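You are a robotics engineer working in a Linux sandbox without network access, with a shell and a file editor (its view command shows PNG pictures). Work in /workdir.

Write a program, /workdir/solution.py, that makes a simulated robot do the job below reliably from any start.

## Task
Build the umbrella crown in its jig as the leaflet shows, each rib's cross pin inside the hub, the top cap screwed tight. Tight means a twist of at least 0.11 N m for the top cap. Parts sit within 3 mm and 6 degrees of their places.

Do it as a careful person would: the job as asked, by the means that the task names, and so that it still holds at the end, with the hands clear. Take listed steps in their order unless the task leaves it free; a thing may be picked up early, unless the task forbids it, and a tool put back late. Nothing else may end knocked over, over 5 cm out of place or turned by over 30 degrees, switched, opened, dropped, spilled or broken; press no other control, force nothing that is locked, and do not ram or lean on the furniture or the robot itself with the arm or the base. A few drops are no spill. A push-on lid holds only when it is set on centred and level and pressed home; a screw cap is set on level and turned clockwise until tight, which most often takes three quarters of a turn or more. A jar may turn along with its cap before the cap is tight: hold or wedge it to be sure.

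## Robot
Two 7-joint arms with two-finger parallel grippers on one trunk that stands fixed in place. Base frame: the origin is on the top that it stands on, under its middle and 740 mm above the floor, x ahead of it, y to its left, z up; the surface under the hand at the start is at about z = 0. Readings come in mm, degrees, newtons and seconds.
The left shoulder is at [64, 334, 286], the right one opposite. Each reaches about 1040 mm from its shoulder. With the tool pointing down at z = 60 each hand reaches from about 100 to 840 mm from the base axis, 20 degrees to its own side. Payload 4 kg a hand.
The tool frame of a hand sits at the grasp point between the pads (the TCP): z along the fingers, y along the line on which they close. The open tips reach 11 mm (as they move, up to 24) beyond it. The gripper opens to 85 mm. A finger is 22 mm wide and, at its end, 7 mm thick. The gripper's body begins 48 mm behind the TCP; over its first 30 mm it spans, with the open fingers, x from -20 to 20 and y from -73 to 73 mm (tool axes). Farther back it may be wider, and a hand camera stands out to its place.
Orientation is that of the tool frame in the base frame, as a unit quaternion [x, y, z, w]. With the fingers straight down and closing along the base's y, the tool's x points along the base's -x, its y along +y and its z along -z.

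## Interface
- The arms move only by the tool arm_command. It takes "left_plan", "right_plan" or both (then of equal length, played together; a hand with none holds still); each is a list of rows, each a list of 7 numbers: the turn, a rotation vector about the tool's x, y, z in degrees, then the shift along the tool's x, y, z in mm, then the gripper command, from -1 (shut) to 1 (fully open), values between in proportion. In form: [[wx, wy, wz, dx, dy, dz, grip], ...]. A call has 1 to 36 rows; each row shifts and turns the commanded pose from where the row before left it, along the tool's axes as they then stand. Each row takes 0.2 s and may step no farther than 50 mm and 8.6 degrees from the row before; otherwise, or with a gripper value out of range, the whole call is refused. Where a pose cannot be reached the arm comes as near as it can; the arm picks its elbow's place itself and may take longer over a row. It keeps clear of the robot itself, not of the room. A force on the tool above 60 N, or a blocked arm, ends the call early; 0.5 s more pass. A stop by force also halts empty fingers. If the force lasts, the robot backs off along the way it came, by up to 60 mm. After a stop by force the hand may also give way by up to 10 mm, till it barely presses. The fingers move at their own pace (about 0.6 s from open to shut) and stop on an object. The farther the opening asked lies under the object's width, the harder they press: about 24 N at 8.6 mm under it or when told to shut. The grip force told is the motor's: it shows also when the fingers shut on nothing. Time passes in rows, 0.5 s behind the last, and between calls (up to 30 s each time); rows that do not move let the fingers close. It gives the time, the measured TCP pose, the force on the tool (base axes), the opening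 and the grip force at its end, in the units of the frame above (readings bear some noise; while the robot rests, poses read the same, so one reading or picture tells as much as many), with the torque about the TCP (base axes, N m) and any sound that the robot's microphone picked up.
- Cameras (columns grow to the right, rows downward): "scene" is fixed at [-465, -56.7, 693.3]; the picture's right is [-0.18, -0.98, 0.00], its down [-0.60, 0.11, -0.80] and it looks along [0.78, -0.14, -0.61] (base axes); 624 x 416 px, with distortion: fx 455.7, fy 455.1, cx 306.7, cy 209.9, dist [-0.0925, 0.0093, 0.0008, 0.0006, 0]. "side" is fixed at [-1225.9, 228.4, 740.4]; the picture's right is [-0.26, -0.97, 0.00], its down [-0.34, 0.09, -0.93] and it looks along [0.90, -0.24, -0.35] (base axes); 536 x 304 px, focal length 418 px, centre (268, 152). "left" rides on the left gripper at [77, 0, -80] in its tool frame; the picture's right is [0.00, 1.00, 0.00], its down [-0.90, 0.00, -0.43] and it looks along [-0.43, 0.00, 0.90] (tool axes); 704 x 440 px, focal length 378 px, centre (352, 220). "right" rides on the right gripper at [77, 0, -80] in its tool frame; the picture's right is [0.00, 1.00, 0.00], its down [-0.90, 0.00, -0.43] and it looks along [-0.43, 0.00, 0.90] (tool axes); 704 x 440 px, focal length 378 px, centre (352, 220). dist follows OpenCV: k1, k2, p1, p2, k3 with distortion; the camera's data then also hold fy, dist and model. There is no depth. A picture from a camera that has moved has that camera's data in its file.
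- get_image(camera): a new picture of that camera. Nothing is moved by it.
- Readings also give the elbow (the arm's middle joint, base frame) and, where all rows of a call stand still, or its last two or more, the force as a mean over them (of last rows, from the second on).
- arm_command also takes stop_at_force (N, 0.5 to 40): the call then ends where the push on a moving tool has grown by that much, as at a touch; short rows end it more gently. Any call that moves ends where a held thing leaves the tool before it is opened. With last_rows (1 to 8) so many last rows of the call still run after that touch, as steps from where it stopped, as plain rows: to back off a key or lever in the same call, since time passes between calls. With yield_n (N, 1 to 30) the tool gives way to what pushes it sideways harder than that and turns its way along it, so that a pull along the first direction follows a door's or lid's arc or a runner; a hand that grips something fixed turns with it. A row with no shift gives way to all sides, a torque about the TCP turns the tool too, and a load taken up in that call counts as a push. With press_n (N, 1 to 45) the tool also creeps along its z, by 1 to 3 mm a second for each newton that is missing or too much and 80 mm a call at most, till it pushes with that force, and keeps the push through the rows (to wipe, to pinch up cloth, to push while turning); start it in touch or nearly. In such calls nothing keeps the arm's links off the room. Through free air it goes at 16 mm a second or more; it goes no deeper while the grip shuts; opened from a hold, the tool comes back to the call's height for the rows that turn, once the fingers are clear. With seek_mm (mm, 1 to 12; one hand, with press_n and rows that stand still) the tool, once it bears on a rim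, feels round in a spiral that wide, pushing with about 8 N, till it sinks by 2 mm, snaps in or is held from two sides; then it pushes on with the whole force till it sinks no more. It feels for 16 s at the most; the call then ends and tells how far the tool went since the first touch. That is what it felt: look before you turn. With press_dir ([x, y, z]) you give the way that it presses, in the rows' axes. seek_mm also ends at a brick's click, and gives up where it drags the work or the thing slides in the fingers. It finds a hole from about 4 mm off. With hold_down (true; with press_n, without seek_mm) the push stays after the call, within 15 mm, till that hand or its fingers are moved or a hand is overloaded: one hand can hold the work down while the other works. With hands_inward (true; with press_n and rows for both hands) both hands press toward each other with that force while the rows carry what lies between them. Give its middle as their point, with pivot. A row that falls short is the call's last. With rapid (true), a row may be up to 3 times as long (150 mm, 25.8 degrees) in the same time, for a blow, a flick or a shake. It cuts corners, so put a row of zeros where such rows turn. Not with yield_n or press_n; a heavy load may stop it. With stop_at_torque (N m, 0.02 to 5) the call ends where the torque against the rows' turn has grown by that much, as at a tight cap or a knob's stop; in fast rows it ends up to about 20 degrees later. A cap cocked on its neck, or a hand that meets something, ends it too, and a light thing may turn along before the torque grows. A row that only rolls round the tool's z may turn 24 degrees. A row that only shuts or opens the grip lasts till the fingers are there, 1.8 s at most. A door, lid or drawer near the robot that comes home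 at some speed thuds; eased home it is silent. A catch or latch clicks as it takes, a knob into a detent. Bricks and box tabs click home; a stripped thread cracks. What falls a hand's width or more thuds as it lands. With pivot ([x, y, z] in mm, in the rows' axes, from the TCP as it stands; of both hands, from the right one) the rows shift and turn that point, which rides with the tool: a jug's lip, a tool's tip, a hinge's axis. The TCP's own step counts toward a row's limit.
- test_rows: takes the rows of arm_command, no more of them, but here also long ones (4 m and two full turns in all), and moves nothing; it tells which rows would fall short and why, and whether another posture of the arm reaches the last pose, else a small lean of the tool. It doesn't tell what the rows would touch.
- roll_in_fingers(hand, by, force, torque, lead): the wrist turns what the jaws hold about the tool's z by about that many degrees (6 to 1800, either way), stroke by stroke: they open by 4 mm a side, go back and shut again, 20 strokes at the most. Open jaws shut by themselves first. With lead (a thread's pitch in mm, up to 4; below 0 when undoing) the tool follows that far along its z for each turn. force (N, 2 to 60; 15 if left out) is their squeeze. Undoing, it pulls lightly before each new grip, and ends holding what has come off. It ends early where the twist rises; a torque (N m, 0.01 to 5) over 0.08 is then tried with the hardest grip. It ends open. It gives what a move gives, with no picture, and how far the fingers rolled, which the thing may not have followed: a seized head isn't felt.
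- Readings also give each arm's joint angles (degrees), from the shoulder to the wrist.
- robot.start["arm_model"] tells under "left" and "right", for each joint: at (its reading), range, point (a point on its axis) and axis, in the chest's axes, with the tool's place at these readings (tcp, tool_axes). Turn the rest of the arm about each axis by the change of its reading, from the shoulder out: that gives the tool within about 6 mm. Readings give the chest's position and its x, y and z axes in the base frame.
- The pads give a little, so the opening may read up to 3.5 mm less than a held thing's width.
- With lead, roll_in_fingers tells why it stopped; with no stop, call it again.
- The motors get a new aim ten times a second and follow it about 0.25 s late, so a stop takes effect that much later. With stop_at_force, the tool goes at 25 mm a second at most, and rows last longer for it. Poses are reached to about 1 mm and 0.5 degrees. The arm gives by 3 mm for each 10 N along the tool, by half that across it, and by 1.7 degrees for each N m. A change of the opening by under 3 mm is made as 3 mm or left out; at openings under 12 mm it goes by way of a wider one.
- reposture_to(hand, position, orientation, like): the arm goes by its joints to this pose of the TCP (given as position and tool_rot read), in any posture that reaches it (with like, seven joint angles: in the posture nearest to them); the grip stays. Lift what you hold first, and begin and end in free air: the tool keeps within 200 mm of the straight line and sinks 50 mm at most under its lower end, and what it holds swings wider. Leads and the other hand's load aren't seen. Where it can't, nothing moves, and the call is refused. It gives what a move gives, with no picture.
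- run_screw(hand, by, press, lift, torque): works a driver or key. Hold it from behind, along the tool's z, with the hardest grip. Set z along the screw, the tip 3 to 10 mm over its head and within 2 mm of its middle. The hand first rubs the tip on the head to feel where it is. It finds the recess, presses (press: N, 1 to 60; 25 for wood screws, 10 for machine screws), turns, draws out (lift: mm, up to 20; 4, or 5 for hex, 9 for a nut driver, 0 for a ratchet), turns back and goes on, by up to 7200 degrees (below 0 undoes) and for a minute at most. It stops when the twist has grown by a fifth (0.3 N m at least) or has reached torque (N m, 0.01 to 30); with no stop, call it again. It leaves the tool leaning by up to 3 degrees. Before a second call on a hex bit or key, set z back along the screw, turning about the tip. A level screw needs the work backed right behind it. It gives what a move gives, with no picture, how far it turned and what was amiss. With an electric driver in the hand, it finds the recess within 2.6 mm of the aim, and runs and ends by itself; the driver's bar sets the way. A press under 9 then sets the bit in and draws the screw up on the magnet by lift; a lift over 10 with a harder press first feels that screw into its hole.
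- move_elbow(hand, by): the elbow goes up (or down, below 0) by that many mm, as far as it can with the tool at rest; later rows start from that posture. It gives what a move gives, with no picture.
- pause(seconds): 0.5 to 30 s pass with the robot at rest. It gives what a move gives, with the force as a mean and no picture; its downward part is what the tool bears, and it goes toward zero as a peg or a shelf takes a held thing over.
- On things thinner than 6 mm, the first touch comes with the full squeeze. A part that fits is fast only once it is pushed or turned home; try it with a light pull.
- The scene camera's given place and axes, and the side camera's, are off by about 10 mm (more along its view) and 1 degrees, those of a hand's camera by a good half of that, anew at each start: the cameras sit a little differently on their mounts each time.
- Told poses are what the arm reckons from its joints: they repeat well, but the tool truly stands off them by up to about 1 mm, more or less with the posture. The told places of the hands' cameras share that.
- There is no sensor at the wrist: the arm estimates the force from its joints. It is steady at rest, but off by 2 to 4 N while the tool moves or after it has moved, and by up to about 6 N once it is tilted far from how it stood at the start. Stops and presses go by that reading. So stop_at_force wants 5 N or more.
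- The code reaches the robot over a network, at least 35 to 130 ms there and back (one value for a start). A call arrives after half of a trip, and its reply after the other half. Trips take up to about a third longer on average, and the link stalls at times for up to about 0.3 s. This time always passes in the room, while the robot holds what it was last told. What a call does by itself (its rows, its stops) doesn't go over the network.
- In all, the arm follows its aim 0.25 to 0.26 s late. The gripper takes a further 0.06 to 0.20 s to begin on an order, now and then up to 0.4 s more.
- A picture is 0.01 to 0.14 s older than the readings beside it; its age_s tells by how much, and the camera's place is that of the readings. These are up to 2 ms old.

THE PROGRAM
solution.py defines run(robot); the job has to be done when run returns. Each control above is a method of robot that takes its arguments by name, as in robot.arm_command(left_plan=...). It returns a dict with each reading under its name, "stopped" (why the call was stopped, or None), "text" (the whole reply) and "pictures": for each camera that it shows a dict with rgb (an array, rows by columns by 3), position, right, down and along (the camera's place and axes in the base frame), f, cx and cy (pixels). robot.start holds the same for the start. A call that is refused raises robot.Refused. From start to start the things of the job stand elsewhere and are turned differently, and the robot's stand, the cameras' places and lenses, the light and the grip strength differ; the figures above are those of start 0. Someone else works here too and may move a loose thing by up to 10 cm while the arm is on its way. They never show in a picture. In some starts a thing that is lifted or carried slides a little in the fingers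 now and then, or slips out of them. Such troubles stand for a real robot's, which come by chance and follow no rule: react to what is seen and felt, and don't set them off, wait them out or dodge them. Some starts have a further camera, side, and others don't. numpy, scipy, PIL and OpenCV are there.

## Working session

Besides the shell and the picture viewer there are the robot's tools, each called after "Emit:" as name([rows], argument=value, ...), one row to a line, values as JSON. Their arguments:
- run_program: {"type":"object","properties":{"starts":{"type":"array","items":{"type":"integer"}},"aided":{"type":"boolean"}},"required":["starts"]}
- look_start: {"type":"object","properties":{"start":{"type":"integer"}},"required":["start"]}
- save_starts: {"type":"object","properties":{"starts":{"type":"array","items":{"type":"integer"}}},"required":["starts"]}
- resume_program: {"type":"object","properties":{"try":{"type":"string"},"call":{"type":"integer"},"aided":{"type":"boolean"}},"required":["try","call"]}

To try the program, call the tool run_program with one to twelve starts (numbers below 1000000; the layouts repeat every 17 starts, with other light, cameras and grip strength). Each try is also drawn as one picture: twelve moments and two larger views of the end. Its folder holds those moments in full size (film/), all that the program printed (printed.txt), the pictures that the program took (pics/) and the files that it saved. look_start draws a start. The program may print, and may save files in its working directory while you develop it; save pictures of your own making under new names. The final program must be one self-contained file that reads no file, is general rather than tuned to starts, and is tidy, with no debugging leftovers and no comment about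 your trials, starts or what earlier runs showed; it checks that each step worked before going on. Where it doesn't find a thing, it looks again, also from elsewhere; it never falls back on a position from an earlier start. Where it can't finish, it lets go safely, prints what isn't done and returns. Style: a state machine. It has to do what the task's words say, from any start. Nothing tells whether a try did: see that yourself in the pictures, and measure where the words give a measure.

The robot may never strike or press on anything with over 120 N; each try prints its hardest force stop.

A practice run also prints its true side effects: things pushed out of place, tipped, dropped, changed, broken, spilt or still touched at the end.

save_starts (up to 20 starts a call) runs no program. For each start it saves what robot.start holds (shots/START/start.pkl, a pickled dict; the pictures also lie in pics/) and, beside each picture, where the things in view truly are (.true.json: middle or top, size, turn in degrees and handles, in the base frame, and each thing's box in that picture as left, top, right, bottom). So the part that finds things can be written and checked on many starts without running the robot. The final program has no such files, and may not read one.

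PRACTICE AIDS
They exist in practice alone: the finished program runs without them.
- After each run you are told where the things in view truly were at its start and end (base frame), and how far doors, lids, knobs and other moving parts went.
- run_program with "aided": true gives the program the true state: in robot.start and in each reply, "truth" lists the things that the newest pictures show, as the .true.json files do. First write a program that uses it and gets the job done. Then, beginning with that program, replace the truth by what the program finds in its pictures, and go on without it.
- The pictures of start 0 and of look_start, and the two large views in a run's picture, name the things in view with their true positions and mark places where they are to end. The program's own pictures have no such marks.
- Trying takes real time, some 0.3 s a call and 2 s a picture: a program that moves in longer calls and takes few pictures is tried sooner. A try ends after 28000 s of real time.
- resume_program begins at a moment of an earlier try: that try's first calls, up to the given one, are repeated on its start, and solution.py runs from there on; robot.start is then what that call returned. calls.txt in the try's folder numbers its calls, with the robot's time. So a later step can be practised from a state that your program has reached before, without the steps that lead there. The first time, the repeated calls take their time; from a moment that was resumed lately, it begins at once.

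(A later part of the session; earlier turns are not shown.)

```bash
cd /workdir && cat dev/wrap.py && cat build.py && cat lg.sh && cat mkres.py
```

```text
# ---- development wrapper
import builtins, pickle, os, base64, zlib, copyreg, io
np.set_printoptions(precision=2, suppress=True, linewidth=200, legacy="1.25")
_log = open("log.txt", "w")
_calls = [0]
class _P(pickle.Pickler):
    def persistent_id(self, o):
        if isinstance(o, _Robot): return "robot"
        if isinstance(o, dict) and "text" in o and "stopped" in o: return "reply"
        if isinstance(o, Step): return ("step", STEPS.index(o))
        if isinstance(o, (Shape, Drum, Block)):
            for k, v in globals().items():
                if v is o: return ("global", k)
        if isinstance(o, type) and o.__name__ in globals() and globals()[o.__name__] is o: return ("global", o.__name__)
        return None
class _U(pickle.Unpickler):
    def persistent_load(self, k):
        return self.robot if k == "robot" else self.robot.start if k == "reply" else STEPS[k[1]] if k[0] == "step" else globals()[k[1]]
def log(*a):
    if a[0] == "STATE":
        try:
            with open(f"s{_calls[0]:04d}_{a[1].__name__}.pkl", "wb") as f: _P(f).dump(a[2])
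        except Exception as e: builtins.print("PICKLE", e, file=_log)
        a = ("   >", a[1].__name__, "call", _calls[0])
    builtins.print(*a, file=_log); _log.flush()
class _Robot:
    def __init__(self, r): self.r, self.start, self.Refused = r, r.start, r.Refused
    def __getattr__(self, n):
        f = getattr(self.r, n)
        def call(**k):
            _calls[0] += 1
            return f(**k)
        return call
_n = [0]
_look = Arm.look
def _saving_look(self):
    v = _look(self)
    pickle.dump(dict(pic=dict(rgb=v.rgb.astype(np.uint8), f=v.focal, cx=v.centre[0], cy=v.centre[1], **dict(zip(('right','down','along'), (v.tool @ CAMERA).R.T))),
                     hand=self.hand, gap=self.gap, mount=self.mount, tool=(self.pose.p, self.pose.R), truth=self.reply.get("truth")), open(f"v{_n[0]:03d}.pkl", "wb"))
    log(f"   [v{_n[0]:03d}] {self.hand} {v.tool.p}"); _n[0] += 1
    return v
Arm.look = _saving_look
_note = Arm.note
def _noting(self, reply, aim):
    s = _note(self, reply, aim)
    extra = [l for l in reply["text"].split("\n") if not l.startswith(("left", "right", "chest", "time", "stopped", "truth"))]
    log(f"   . {self.hand[0]} t{reply.get('time')} aim {aim.p} y{wrap(aim.yaw+180):.0f} t{aim.tilt:.0f} err {self.pose.p - aim.p} F{self.read('ft_force')} g{self.gap} q{self.joints.round().astype(int)}", (s or "")[:110], " | ".join(extra)[:300])
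    return s
Arm.note = _noting
_swing = Arm.swing_to
def _swinging(self, pose, joints):
    try: r = _swing(self, pose, joints)
    except NoWay as e:
        log("   SWING REFUSED", self.joints.round(), pose.p, joints.round(), str(e)[:300]); raise
    if r: log("   SWING FAILED", pose.p, joints.round(), r[:300])
    return r
Arm.swing_to = _swinging
_run = run
def _load(robot, blob):
    u = _U(io.BytesIO(zlib.decompress(base64.b64decode(blob)))); u.robot = robot
    return u.load()
def _loop(job, state):
    while state:
        log("STATE", state, job)
        try: state = state()
        except Trouble as trouble:
            log("TROUBLE", trouble); state = job.recover
def run(robot):
    try:
        robot = _Robot(robot)
        if "_BLOB" in globals():
            _calls[0] = _CALL
            job = _load(robot, _BLOB)
            if "experiment" in globals(): experiment(job, robot)
            else: _loop(job, getattr(job, _STATE))
        else: _run(robot)
    except Exception:
        import traceback; log(traceback.format_exc()); builtins.print("EXC", traceback.format_exc()[-200:])
import sys,glob
text=''.join(open(f).read() for f in sorted(glob.glob('src/*.py'))).rstrip()+'\n'
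open('crown.py','w').write(text)
for f in sys.argv[1:]: text+=open(f).read()
open('solution.py','w').write(text)
compile(text,'solution.py','exec')
#!/bin/bash
# lg.sh start [width]: key lines of the last log
cat $(ls -d runs/*_start$1|tail -1)/log.txt | grep -v '^   \. \|^   \[v\|^   > \|^PLAN\|^SEEN\|^PLACE' | sed 's/stopped in row.*changed by.*/FORCE/; s/array//g' | cut -c1-${2:-150}
"""mkres.py RUN STATEFILE [experiment.py]: builds solution.py that resumes from a saved state"""
import sys,os,base64,zlib,subprocess
f=sys.argv[1]; call,state=os.path.basename(f)[1:-4].split('_',1)
open('v/blob.py','w').write(f'\n_CALL={int(call)}\n_STATE="{state}"\n_BLOB="{base64.b64encode(zlib.compress(open(f,"rb").read())).decode()}"\n')
subprocess.run(['python3','build.py','dev/wrap.py','v/blob.py']+sys.argv[2:]); print(os.path.dirname(f),int(call))
```

```bash
cd /workdir && cat src/b_view.py src/c_shapes.py
```

```text
# ---------------------------------------------------------------- pictures and edge fitting

CAMERA = Pose([77, 0, -79.6], [[0, -0.9026, -0.4305], [1, 0, 0], [0, -0.4305, 0.9026]])


def tip_reach(gap):
    """How far the finger tips stand beyond the TCP at an opening."""
    return float(np.interp(gap, [0, 9, 26, 40, 55, 70, 85], [24.3, 24.4, 24.0, 22.7, 20.2, 16.4, 11]))


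def behind_box(points, eye, low, high):
    """Which points an axis-aligned box hides from the eye."""
    way = eye - points
    way = np.where(np.abs(way) < 1e-9, 1e-9, way)
    a, b = (np.asarray(low) - points) / way, (np.asarray(high) - points) / way
    enter, leave = np.minimum(a, b).max(-1), np.maximum(a, b).min(-1)
    return (leave > np.maximum(enter, 0)) & (enter < 1)


def behind_drum(points, eye, radius, bottom, top):
    """Which points a cylinder on the z axis hides from the eye."""
    way = eye - points
    rise = np.where(np.abs(way[:, 2]) < 1e-9, 1e-9, way[:, 2])
    a, b = (bottom - points[:, 2]) / rise, (top - points[:, 2]) / rise
    first, last = np.maximum(np.minimum(a, b), 0), np.minimum(np.maximum(a, b), 1)
    nearest = -(points[:, :2] * way[:, :2]).sum(1) / (norm(way[:, :2]) ** 2 + 1e-9)
    t = np.clip(nearest, first, np.maximum(first, last))
    return (last > first) & (norm(points[:, :2] + t[:, None] * way[:, :2]) < radius)


class View:
    """One picture of a hand camera, with the places of the camera and of the fingers."""

    def __init__(self, picture, hand, tcp, gap, mount):
        self.hand, self.gap = hand, gap
        self.rgb = picture["rgb"].astype(np.float32)
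        self.focal, self.centre = picture["f"], vec(picture["cx"], picture["cy"])
        u, _, vt = np.linalg.svd(np.stack([picture[k] for k in ("right", "down", "along")], 1))
        self.tool = Pose(tcp, u @ vt @ CAMERA.R.T)
        self.set_mount(mount)

    def set_mount(self, mount):
        """Corrects the told camera pose by how the camera truly sits on its mount."""
        self.camera = self.tool @ CAMERA @ Pose(mount[:3], turn(mount[3:]))

    def project(self, points):
        q = self.camera.local(points)
        return self.centre + self.focal * q[..., :2] / np.maximum(q[..., 2:], 1.0)

    def on_level(self, pixels, z):
        """The points at height z that these pixels show."""
        d = (np.asarray(pixels, float) - self.centre) / self.focal
        rays = np.concatenate([d, np.ones_like(d[..., :1])], -1) @ self.camera.R.T
        return self.camera.p + rays * (z - self.camera.p[2]) / np.minimum(rays[..., 2:], -1e-3)

    def sees(self, points, border=5):
        """Which points lie in the picture and not behind a finger."""
        size = vec(*self.rgb.shape[1::-1])
        pixels = self.project(points)
        seen = ((pixels > border) & (pixels < size - 1 - border)).all(-1)
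        seen &= self.camera.local(points)[..., 2] > 30
        local, eye = self.tool.local(points), self.tool.local(self.camera.p)
        tip, inner = tip_reach(self.gap), self.gap / 2
        for side in (vec(1, 1, 1), vec(1, -1, 1)):
            for low, high in (([-12, inner + 0.3, tip - 40], [12, inner + 9, tip + 1]),
                              ([-9, inner + 8, tip - 40], [9, inner + 16, tip - 3]),
                              ([-21, inner - 2, -70], [21, inner + 50, tip - 36])):
                seen &= ~behind_box(local * side, eye * side, low, high)
        return seen

    def sample(self, pixels, image=None):
        image = self.rgb if image is None else image
        flat = np.asarray(pixels, np.float32).reshape(-1, 2)
        grid = np.pad(flat, ((0, -len(flat) % 1024), (0, 0))).reshape(-1, 1024, 2)
        out = cv2.remap(image, grid, None, cv2.INTER_LINEAR, borderMode=cv2.BORDER_REPLICATE)
        return out.reshape(grid.shape[0] * 1024, -1)[:len(flat)].reshape(*np.shape(pixels)[:-1], -1)

    def normals(self, points, tangents):
        """Pixels of edge points, and the edges' normals there (to the inside of an outline)."""
        pixels = self.project(points)
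        along = unit(self.project(points + 0.1 * tangents) - pixels)
        return pixels, np.stack([along[:, 1], -along[:, 0]], 1)

    @cached_property
    def slopes(self):
        """Colour change per pixel along columns and along rows."""
        soft = cv2.GaussianBlur(self.rgb, (0, 0), 1.0)
        return [cv2.Sobel(soft, cv2.CV_32F, i, 1 - i, scale=1 / 8) for i in (1, 0)]

    @cached_property
    def clear(self):
        """1 at the pixels that no finger covers."""
        height, width = self.rgb.shape[:2]
        pixels = np.stack(np.meshgrid(np.arange(2, width, 4), np.arange(2, height, 4)), -1)
        rays = np.dstack([(pixels - self.centre) / self.focal, np.ones(pixels.shape[:2])])
        seen = self.sees(self.camera.apply(300 * rays), 0).astype(np.float32)
        return cv2.resize(cv2.erode(seen, np.ones((3, 3))), (width, height))

    @cached_property
    def tints(self):
        """Each pixel's log brightness, redness and blueness against the bench round it."""
        red, green, blue = cv2.split(np.log(cv2.GaussianBlur(self.rgb, (0, 0), 0.7) + 4))
        tints = np.dstack([green, red - green, blue - green])
        wood = (green > 3.6) & (np.abs(red - green - 0.28) < 0.2) & (np.abs(blue - green + 0.3) < 0.2)
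        usual = np.median(tints[wood], 0) if wood.sum() > 2000 else vec(4.5, 0.26, -0.29)
        sums = cv2.resize(np.dstack([tints - usual, green * 0 + 1]) * wood[..., None], None,
                          fx=1 / 8, fy=1 / 8, interpolation=cv2.INTER_AREA)
        sums = cv2.resize(cv2.GaussianBlur(sums, (0, 0), 5), green.shape[::-1])
        return (tints - usual - sums[..., :3] / (sums[..., 3:] + 0.05)).astype(np.float32)

    def painted(self, mask):
        """The same view, showing a mask in place of the picture."""
        view = copy(self)
        view.rgb = cv2.merge([np.float32(60 * cv2.GaussianBlur(mask, (0, 0), 1.2))] * 3)
        view.__dict__.pop("slopes", None)
        return view

    def covered(self, bodies):
        """1 at the pixels that convex bodies cover, each given by points that span it."""
        mask = np.zeros(self.rgb.shape[:2], np.uint8)
        for points in bodies:
            points = points[self.camera.local(points)[:, 2] > 20]
            if len(points):
                cv2.fillConvexPoly(mask, cv2.convexHull(np.int32(8 * self.project(points))), 1, shift=3)
        return mask

    def find_edges(self, points, tangents, inks, reach):
        """The strongest edge across each model edge point, within reach pixels."""
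        pixels, across = self.normals(points, tangents)
        along = np.stack([-across[:, 1], across[:, 0]], 1)
        steps = np.arange(-reach - 3, reach + 3.01, 0.5)
        grid = (pixels[:, None, None] + steps[:, None, None] * across[:, None, None]
                + np.arange(-2.0, 3.0)[:, None] * along[:, None, None])
        slope = 2 * gaussian_filter1d(self.sample(grid).mean(2), 1.5, axis=1, order=1)
        power = contrast(slope, inks[:, None])
        peak = np.zeros(power.shape, bool)
        peak[:, 6:-6] = (power[:, 6:-6] >= power[:, 5:-7]) & (power[:, 6:-6] >= power[:, 7:-5])
        merit = np.where(peak, np.maximum(power, 0) * np.exp(-0.5 * (steps / reach) ** 2), -1)
        k, i = merit[:, 6:-6].argmax(1) + 6, np.arange(len(points))
        a, b, c = power[i, k - 1], power[i, k], power[i, k + 1]
        offset = steps[k] + np.clip(0.25 * (a - c) / np.minimum(a - 2 * b + c, -1e-6), -0.5, 0.5)
        weight = np.where(peak[i, k], np.clip((b - 2) / 5, 0, 1), 0)
        return pixels + offset[:, None] * across, across, weight


def contrast(slope, inks):
    """Edge strength: along the expected colour step where one is given, else of any kind."""
    return np.where(inks.any(-1), (slope * inks).sum(-1), norm(slope))


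Fit = namedtuple("Fit", "pose support count")


def visible_edges(view, shape, pose, screen=None):
    """The edge points of a shape that a view can show: places, tangents and colour steps."""
    points, tangents, inks = shape.outline(pose.local(view.camera.p))
    world = pose.apply(points)
    seen = view.sees(world)
    if screen is not None:
        seen &= ~screen(world, view.camera.p)
    return points[seen], tangents[seen], inks[seen]


def scan(view, shape, pose, shifts, screen=None):
    """How well the shape's edges match the picture at each shift of its pose (0 to 1)."""
    points, tangents, inks = visible_edges(view, shape, pose, screen)
    if len(points) < 8:
        return np.zeros(len(shifts))
    keep = np.linspace(0, len(points) - 1, min(len(points), 120)).astype(int)
    points, inks = pose.apply(points[keep]), inks[keep]
    across = view.normals(points, tangents[keep] @ pose.R.T)[1]
    pixels = view.project(points + shifts[:, None])
    du, dv = (view.sample(pixels, slope) for slope in view.slopes)
    nu, nv = across[:, :1], across[:, 1:]
    normal, lateral = contrast(du * nu + dv * nv, inks), norm(dv * nu - du * nv)
    return (np.maximum(normal - lateral, 0) / (np.abs(normal) + lateral + 5)).mean(1)


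def match_edges(view, shape, pose, reach, screen=None):
    """A view, the shape's edge points in it, and for each the edge found, its normal and weight."""
    points, tangents, inks = visible_edges(view, shape, pose, screen)
    if not len(points):
        return view, points, np.zeros((0, 2)), np.zeros((0, 2)), np.zeros(0)
    return (view, points, *view.find_edges(pose.apply(points), tangents @ pose.R.T, inks, reach))


def solve(residuals, start, spread, weight, scale):
    """Robust least squares; spread tells how far each unknown may be from zero."""
    x, free = start.copy(), np.flatnonzero(spread)
    for _ in range(3):
        r = residuals(x)
        slope = np.stack([(residuals(x + 0.01 * np.eye(len(x))[i]) - r) / 0.01 for i in free], 1)
        w = weight / (1 + (r / scale) ** 2) / (2 * scale) ** 2
        prior = 1 / spread[free] ** 2
        x[free] -= np.linalg.solve(slope.T @ (slope * w[:, None]) + np.diag(prior),
                                   slope.T @ (w * r) + prior * x[free])
    return x


def fit(views, shape, start, spread, axes=None, screen=None, reaches=(4, 2.5, 1.5, 1.5)):
    """Refines a pose on the edges; spread is its freedom (3 shifts, 3 turns) along the axes."""
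    axes = np.eye(3) if axes is None else axes

    def placed(x):
        return Pose(start.p + axes @ x[:3], turn(axes @ x[3:]) @ start.R)

    def residuals(x):
        pose = placed(x)
        return np.concatenate([((view.project(pose.apply(points)) - found) * across).sum(1)
                               for view, points, found, across, _ in matches])

    x = np.zeros(6)
    for reach in reaches:
        matches = [match_edges(view, shape, placed(x), reach, screen) for view in views]
        if sum(len(m[1]) for m in matches) < 8:
            return Fit(start, 0.0, 0)
        weight = np.concatenate([m[4] for m in matches])
        x = solve(residuals, x, np.array(spread, float), weight, max(0.35, reach / 4))
    return Fit(placed(x), float((weight * (np.abs(residuals(x)) < 0.8)).mean()), len(weight))


def grid(*spans, axes=None):
    """Shifts on a lattice; each span is (half width, step) along one axis."""
    lines = [np.arange(-round(h / s), round(h / s) + 1) * s if h else [0.0] for h, s in spans]
    shifts = np.stack(np.meshgrid(*lines, indexing="ij"), -1).reshape(-1, 3)
    return shifts if axes is None else shifts @ axes.T


def best_matches(views, shape, poses, shifts, screen=None):
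    """Each of the poses at the best of the shifts, the best of them first."""
    scores = np.zeros((len(poses), len(shifts)))
    for view in views:
        across = np.linalg.svd((poses[0].p - view.camera.p)[None])[2][1:]
        pixel = norm(poses[0].p - view.camera.p) / view.focal
        _, distinct, index = np.unique(np.round(shifts @ across.T / pixel) @ [1, 1e4],
                                       return_index=True, return_inverse=True)
        scores += np.array([scan(view, shape, pose, shifts[distinct], screen) for pose in poses])[:, index]
    return [poses[i].shifted(shifts[scores[i].argmax()]) for i in np.argsort(-scores.max(1))]


def best_match(view, shape, poses, shifts, screen=None):
    return best_matches([view], shape, poses, shifts, screen)[0]


# ---------------------------------------------------------------- shapes of the things
# A shape gives its edges as seen from an eye in its own frame: points, tangents that run
# counter-clockwise round it, and the colour step expected on the way in (zeros for any).

ANY = np.zeros(3)
LIGHTER, DARKER, BLUER = unit(vec(1, 1, 1)), unit(vec(-1, -1, -1)), unit(vec(-3, 0, 2))


def ring(radius, z, ink=ANY, pitch=1.2):
    angles = np.linspace(0, 2 * np.pi, int(max(16, 2 * np.pi * radius / pitch)), endpoint=False)
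    c, s, o = np.cos(angles), np.sin(angles), np.zeros(len(angles))
    return np.stack([radius * c, radius * s, o + z], 1), np.stack([-s, c, o], 1), o[:, None] + ink


def line(a, b, ink=ANY, pitch=1.2):
    a, b = np.asarray(a, float), np.asarray(b, float)
    n = int(max(1, norm(b - a) / pitch))
    t = (np.arange(n)[:, None] + 0.5) / n
    return a + t * (b - a), 0 * t + unit(b - a), 0 * t + ink


def join(edges):
    return tuple(np.concatenate(part) for part in zip(*edges))


def polygon(corners, z, ink=ANY, pitch=1.2, trim=0.6):
    points = np.array([[x, y, z] for x, y in corners], float)
    return join([line(a + trim * unit(b - a), b - trim * unit(b - a), ink, pitch)
                 for a, b in zip(points, np.roll(points, -1, 0))])


def moved(edges, pose):
    return pose.apply(edges[0]), edges[1] @ pose.R.T, edges[2]


def only(edges, keep):
    return tuple(part[keep] for part in edges)


def underneath(edges):
    """The same marks for a face that looks down."""
    return edges[0], -edges[1], edges[2]


def flanks(corners, bottom, top, eye, ink=ANY, pitch=1.2):
    """The two upright edges that bound a convex prism for the eye."""
    rays = np.asarray(corners, float) - eye[:2]
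    middle = rays.mean(0)
    angles = np.arctan2(middle[0] * rays[:, 1] - middle[1] * rays[:, 0], rays @ middle)
    right, left = corners[angles.argmin()], corners[angles.argmax()]
    return join([line([*right, bottom], [*right, top], ink, pitch),
                 line([*left, top], [*left, bottom], ink, pitch)])


def rectangle(x0, x1, half_width):
    return np.array([[x0, -half_width], [x1, -half_width], [x1, half_width], [x0, half_width]], float)


def bar(x0, x1, half_width, bottom, top, **options):
    return Block((rectangle(x0, x1, half_width), bottom), (rectangle(x0, x1, half_width), top), **options)


def bore(radius, bottom, top):
    """The two mouths of a hole along z."""
    return [ring(radius, top, DARKER, 0.5), underneath(ring(radius, bottom, DARKER, 0.5))]


class Drum:
    """An upright cylinder."""

    def __init__(self, radius, bottom, top, ink=ANY):
        self.radius, self.bottom, self.top, self.ink = radius, bottom, top, ink
        self.rims = join([ring(radius, top, ink), ring(radius, bottom, ink)])
        self.points, self.corners = self.rims[0], ring(radius, 0, pitch=0.3)[0][:, :2]

    def hides(self, points, eye, grown):
        return behind_drum(points, eye, self.radius + grown, self.bottom - grown, self.top + grown)

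    def distance(self, points):
        aside = norm(points[:, :2]) - self.radius
        above = np.maximum(points[:, 2] - self.top, self.bottom - points[:, 2])
        return np.where((aside > 0) & (above > 0), np.hypot(aside, above), np.maximum(aside, above))

    def edges(self, eye):
        if norm(eye[:2]) < 2 * self.radius or self.top - self.bottom < 3:
            return self.rims
        return join([self.rims, flanks(self.corners, self.bottom, self.top, eye, self.ink)])


class Dome(Drum):
    """Half an ellipsoid on a level."""

    def __init__(self, radius, bottom, top):
        super().__init__(radius, bottom, top)
        self.points = np.vstack([ring(radius, bottom)[0], [top * UP]])

    def edges(self, eye):
        scale, centre = vec(self.radius, self.radius, self.top - self.bottom), self.bottom * UP
        sight = (eye - centre) / scale
        axes = np.linalg.svd(sight[None])[2][::-1].T
        points, tangents, inks = moved(ring(1, 0, pitch=1.2 / self.radius), Pose(sight / (sight @ sight), axes))
        return join([ring(self.radius, self.bottom),
                     only((centre + points * scale, unit(tangents * scale), inks), points[:, 2] > 0.5)])

    def hides(self, points, eye, grown):
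        return behind_drum(points, eye, 0.7 * self.radius, self.bottom, (self.bottom + self.top) / 2)


class Block:
    """A convex solid through outlines (corners, z), from the bottom up."""

    def __init__(self, *layers, yaw=0.0, ink=ANY, pitch=1.2):
        pose = upright([0, 0, 0], yaw)
        levels = [np.c_[corners, np.full(len(corners), z)] for corners, z in layers]
        self.planes = np.unique(ConvexHull(pose.apply(np.vstack(levels))).equations.round(5), axis=0)
        self.points = pose.apply(join([polygon(corners, z, ANY, pitch) for corners, z in layers]
                                      + [line(a, b, ANY, pitch) for low, high in zip(levels, levels[1:])
                                         for a, b in zip(low, high) if norm(b - a) > 2])[0])
        self.faces = np.argsort(-self.points @ self.planes[:, :3].T - self.planes[:, 3])[:, :2].T
        self.ink = ink

    def hides(self, points, eye, grown):
        normals, offsets = self.planes[:, :3], self.planes[:, 3] - grown
        rate = (eye - points) @ normals.T
        t = -(points @ normals.T + offsets) / np.where(np.abs(rate) < 1e-9, 1e-9, rate)
        enter, leave = np.where(rate < 0, t, 0).max(1), np.where(rate >= 0, t, 1).min(1)
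        return leave > np.maximum(enter, 0)

    def distance(self, points):
        return (points @ self.planes[:, :3].T + self.planes[:, 3]).max(1)

    def edges(self, eye):
        first, second = (self.planes[:, :3] @ eye + self.planes[:, 3] > 0)[self.faces]
        tangents = unit(np.cross(*self.planes[self.faces, :3])) * np.where(first, 1, -1)[:, None]
        return only((self.points, tangents, np.outer(first != second, self.ink)), first | second)


class Placed:
    """A shape at a pose, as a solid of a larger shape."""

    def __init__(self, shape, pose):
        self.shape, self.pose, self.points = shape, pose, pose.apply(shape.points)

    def hides(self, points, eye, grown):
        return self.shape.hides(self.pose.local(points), self.pose.local(eye), grown)

    def distance(self, points):
        return self.shape.distance(self.pose.local(points))

    def edges(self, eye):
        return moved(self.shape.outline(self.pose.local(eye)), self.pose)


class Shape:
    """Solids and further marks on them."""

    def __init__(self, *solids, marks=()):
        self.solids, self.marks = solids, list(marks)

    def hides(self, points, eye, grown=0.0):
        return np.any([solid.hides(points, eye, grown) for solid in self.solids], 0)

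    def distance(self, points):
        return np.min([solid.distance(points) for solid in self.solids], 0)

    def outline(self, eye):
        edges = join([solid.edges(eye) for solid in self.solids] + self.marks)
        return only(edges, ~self.hides(edges[0], eye, -0.02))

    def bodies(self, pose):
        return [pose.apply(solid.points) for solid in self.solids]

    @cached_property
    def points(self):
        """Points that span the shape."""
        return np.vstack([solid.points for solid in self.solids])


def hub_block(inner, half_slot, outer=17.65):
    """Outline of one of the blocks between the hub's slots."""
    corner = outer * heading(30 - np.degrees(np.arcsin(half_slot / outer)))[:2]
    y = (inner / 2 - half_slot) / np.cos(np.pi / 6)
    return np.array([[inner, -y], corner * [1, -1], [outer, 0], corner, [inner, y]])


HEXAGON = np.array([5.2 * heading(60 * k)[:2] for k in range(6)])
SLOT = rectangle(-42.9, 37.6, 0.72)
STAND = Shape(bar(-24, 24, 24, 0, 6, ink=BLUER, pitch=2), Drum(11, 6, 26))
SHAFT = Shape(Block((HEXAGON, 0), (HEXAGON, 85), pitch=1.0), Drum(2.9, 85, 118))
RUNNER = Shape(Drum(12.6, 24, 32), Drum(8.55, 0, 24), Drum(9.5, 0, 1),
               marks=[ring(5.45, 32, pitch=0.5), ring(5.45, 0, pitch=0.5)])
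SPRING = Shape(Drum(7, 0.3, 19.7), marks=bore(5.1, 0.3, 19.7))
HUB = Shape(Drum(9, 0, 13), Drum(17.9, 13, 15), Drum(6.4, 15, 19.7),
            *[Block((hub_block(11.2, 2.1), 15), (hub_block(11.2, 2.1), 19.4),
                    (hub_block(12.2, 3.1), 21), yaw=30 + 60 * k) for k in range(6)],
            marks=[ring(5.55, 21), ring(3.17, 21, DARKER, 0.5), underneath(polygon(1.06 * HEXAGON, 0, DARKER))])
PLATE = Shape(Drum(17, 0, 3.05), Drum(8.6, 3.05, 9), marks=bore(3.15, 0, 9))
WASHER = Shape(Drum(10.8, 0, 5.9), marks=bore(3.05, 0, 5.9))
CAP = Shape(Drum(13.55, 0, 13.9), Dome(12.9, 14.8, 18), marks=[underneath(ring(3.3, 0, DARKER, 0.5))])
RIB = Shape(bar(-54.5, 42.2, 1.9, 0.1, 5.9, ink=LIGHTER, pitch=2.5), bar(42.2, 55.8, 2.9, 0.7, 5.3, ink=DARKER),
            Placed(Shape(Drum(1.3, -3.4, 3.4)), Pose([-55.5, 0, 3], turn([90, 0, 0]))),
            marks=[polygon(SLOT, 5.9, DARKER, 2.5, 0.3), underneath(polygon(SLOT, 0.1, DARKER, 2.5, 0.3))])
RIB_BULK = Shape(bar(-57, 57, 3, 0, 6, pitch=3))
DISC = Drum(112, 0, 10.4)
LEAFLET = Shape(Block((rectangle(0, 200, 215), 0), (rectangle(130, 145, 215), 270), pitch=50))
LEAFLET_FOOT = Shape(bar(-15, 200, 232, 0, 40, pitch=50))
ARM_BASE = Shape(Drum(50, 0, 340))
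MAST = Shape(Drum(52, 0, 120), Block((rectangle(-40, 40, 30), 100), (rectangle(-440, -360, 30), 700), pitch=50))


class Jig(Shape):
    """The blue disc with its socket and six forked posts; x points to a post."""

    RADIUS, FLOOR, SOCKET = 112.0, 12.0, 34.0
    POST = rectangle(88.4, 100, 8)

    def __init__(self):
        super().__init__(Drum(15, 0, self.SOCKET),
                         *[Block((self.POST, 0), (self.POST, 113), yaw=60 * k) for k in range(6)])

    def outline(self, eye):
        sectors = [upright([0, 0, 0], 60 * k) for k in range(6)]
        edges = join([ring(self.RADIUS, self.FLOOR, BLUER, 6), ring(15, self.SOCKET, LIGHTER, 2.5)]
                     + [moved(flanks(self.POST, 16, 90, s.local(eye), ANY, 5), s) for s in sectors])
        return only(edges, ~self.hides(edges[0], eye, -0.05))


JIG = Jig()


def match_jig(view, near):
    """Fits the jig to one view, starting from a rough place."""
    pose = near
    for spread, yaws in (((24, 2), np.arange(0, 60, 3)), ((3, 0.7), np.arange(-3, 3.1, 1))):
        poses = [upright(pose.p + z * UP, pose.yaw + yaw) for yaw in yaws for z in (-5, 0, 5)]
        pose = best_match(view, JIG, poses, grid(spread, spread, (0, 1)))
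    return fit([view], JIG, pose, [10, 10, 10, 2, 2, 5], reaches=(8, 5, 3, 2))


def calibrate(views, near):
    """Finds how the camera sits on its mount, and the jig's pose, from views of the jig."""
    poses = [match_jig(view, near).pose for view in views]
    start = upright(np.mean([pose.p for pose in poses], 0) * [1, 1, 0], poses[0].yaw)
    poses = [pose @ upright([0, 0, 0], 60 * round((start.yaw - pose.yaw) / 60)) for pose in poses]

    def placed(x):
        for view in views:
            view.set_mount(x[:6])
        return upright(start.p + [x[6], x[7], 0], start.yaw + x[8])

    def residuals(x):
        pose = placed(x)
        return np.concatenate([((view.project(pose.apply(points)) - found) * across).sum(1)
                               for view, points, found, across, _ in matches])

    x, spread = np.zeros(9), vec(8, 8, 8, 1, 1, 1, 20, 20, 5)
    for reach, scale in ((2, 6), (3, 1), (2, 0.4), (1.5, 0.35)):
        matches = [match_edges(view, JIG, pose, reach) for view, pose in zip(views, poses)]
        weight = np.concatenate([m[4] for m in matches])
        x = solve(residuals, x, spread, weight, scale)
        poses = [placed(x)] * len(views)
    return x[:6], Fit(poses[0], float((weight * (np.abs(residuals(x)) < 0.8)).mean()), len(weight))
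```

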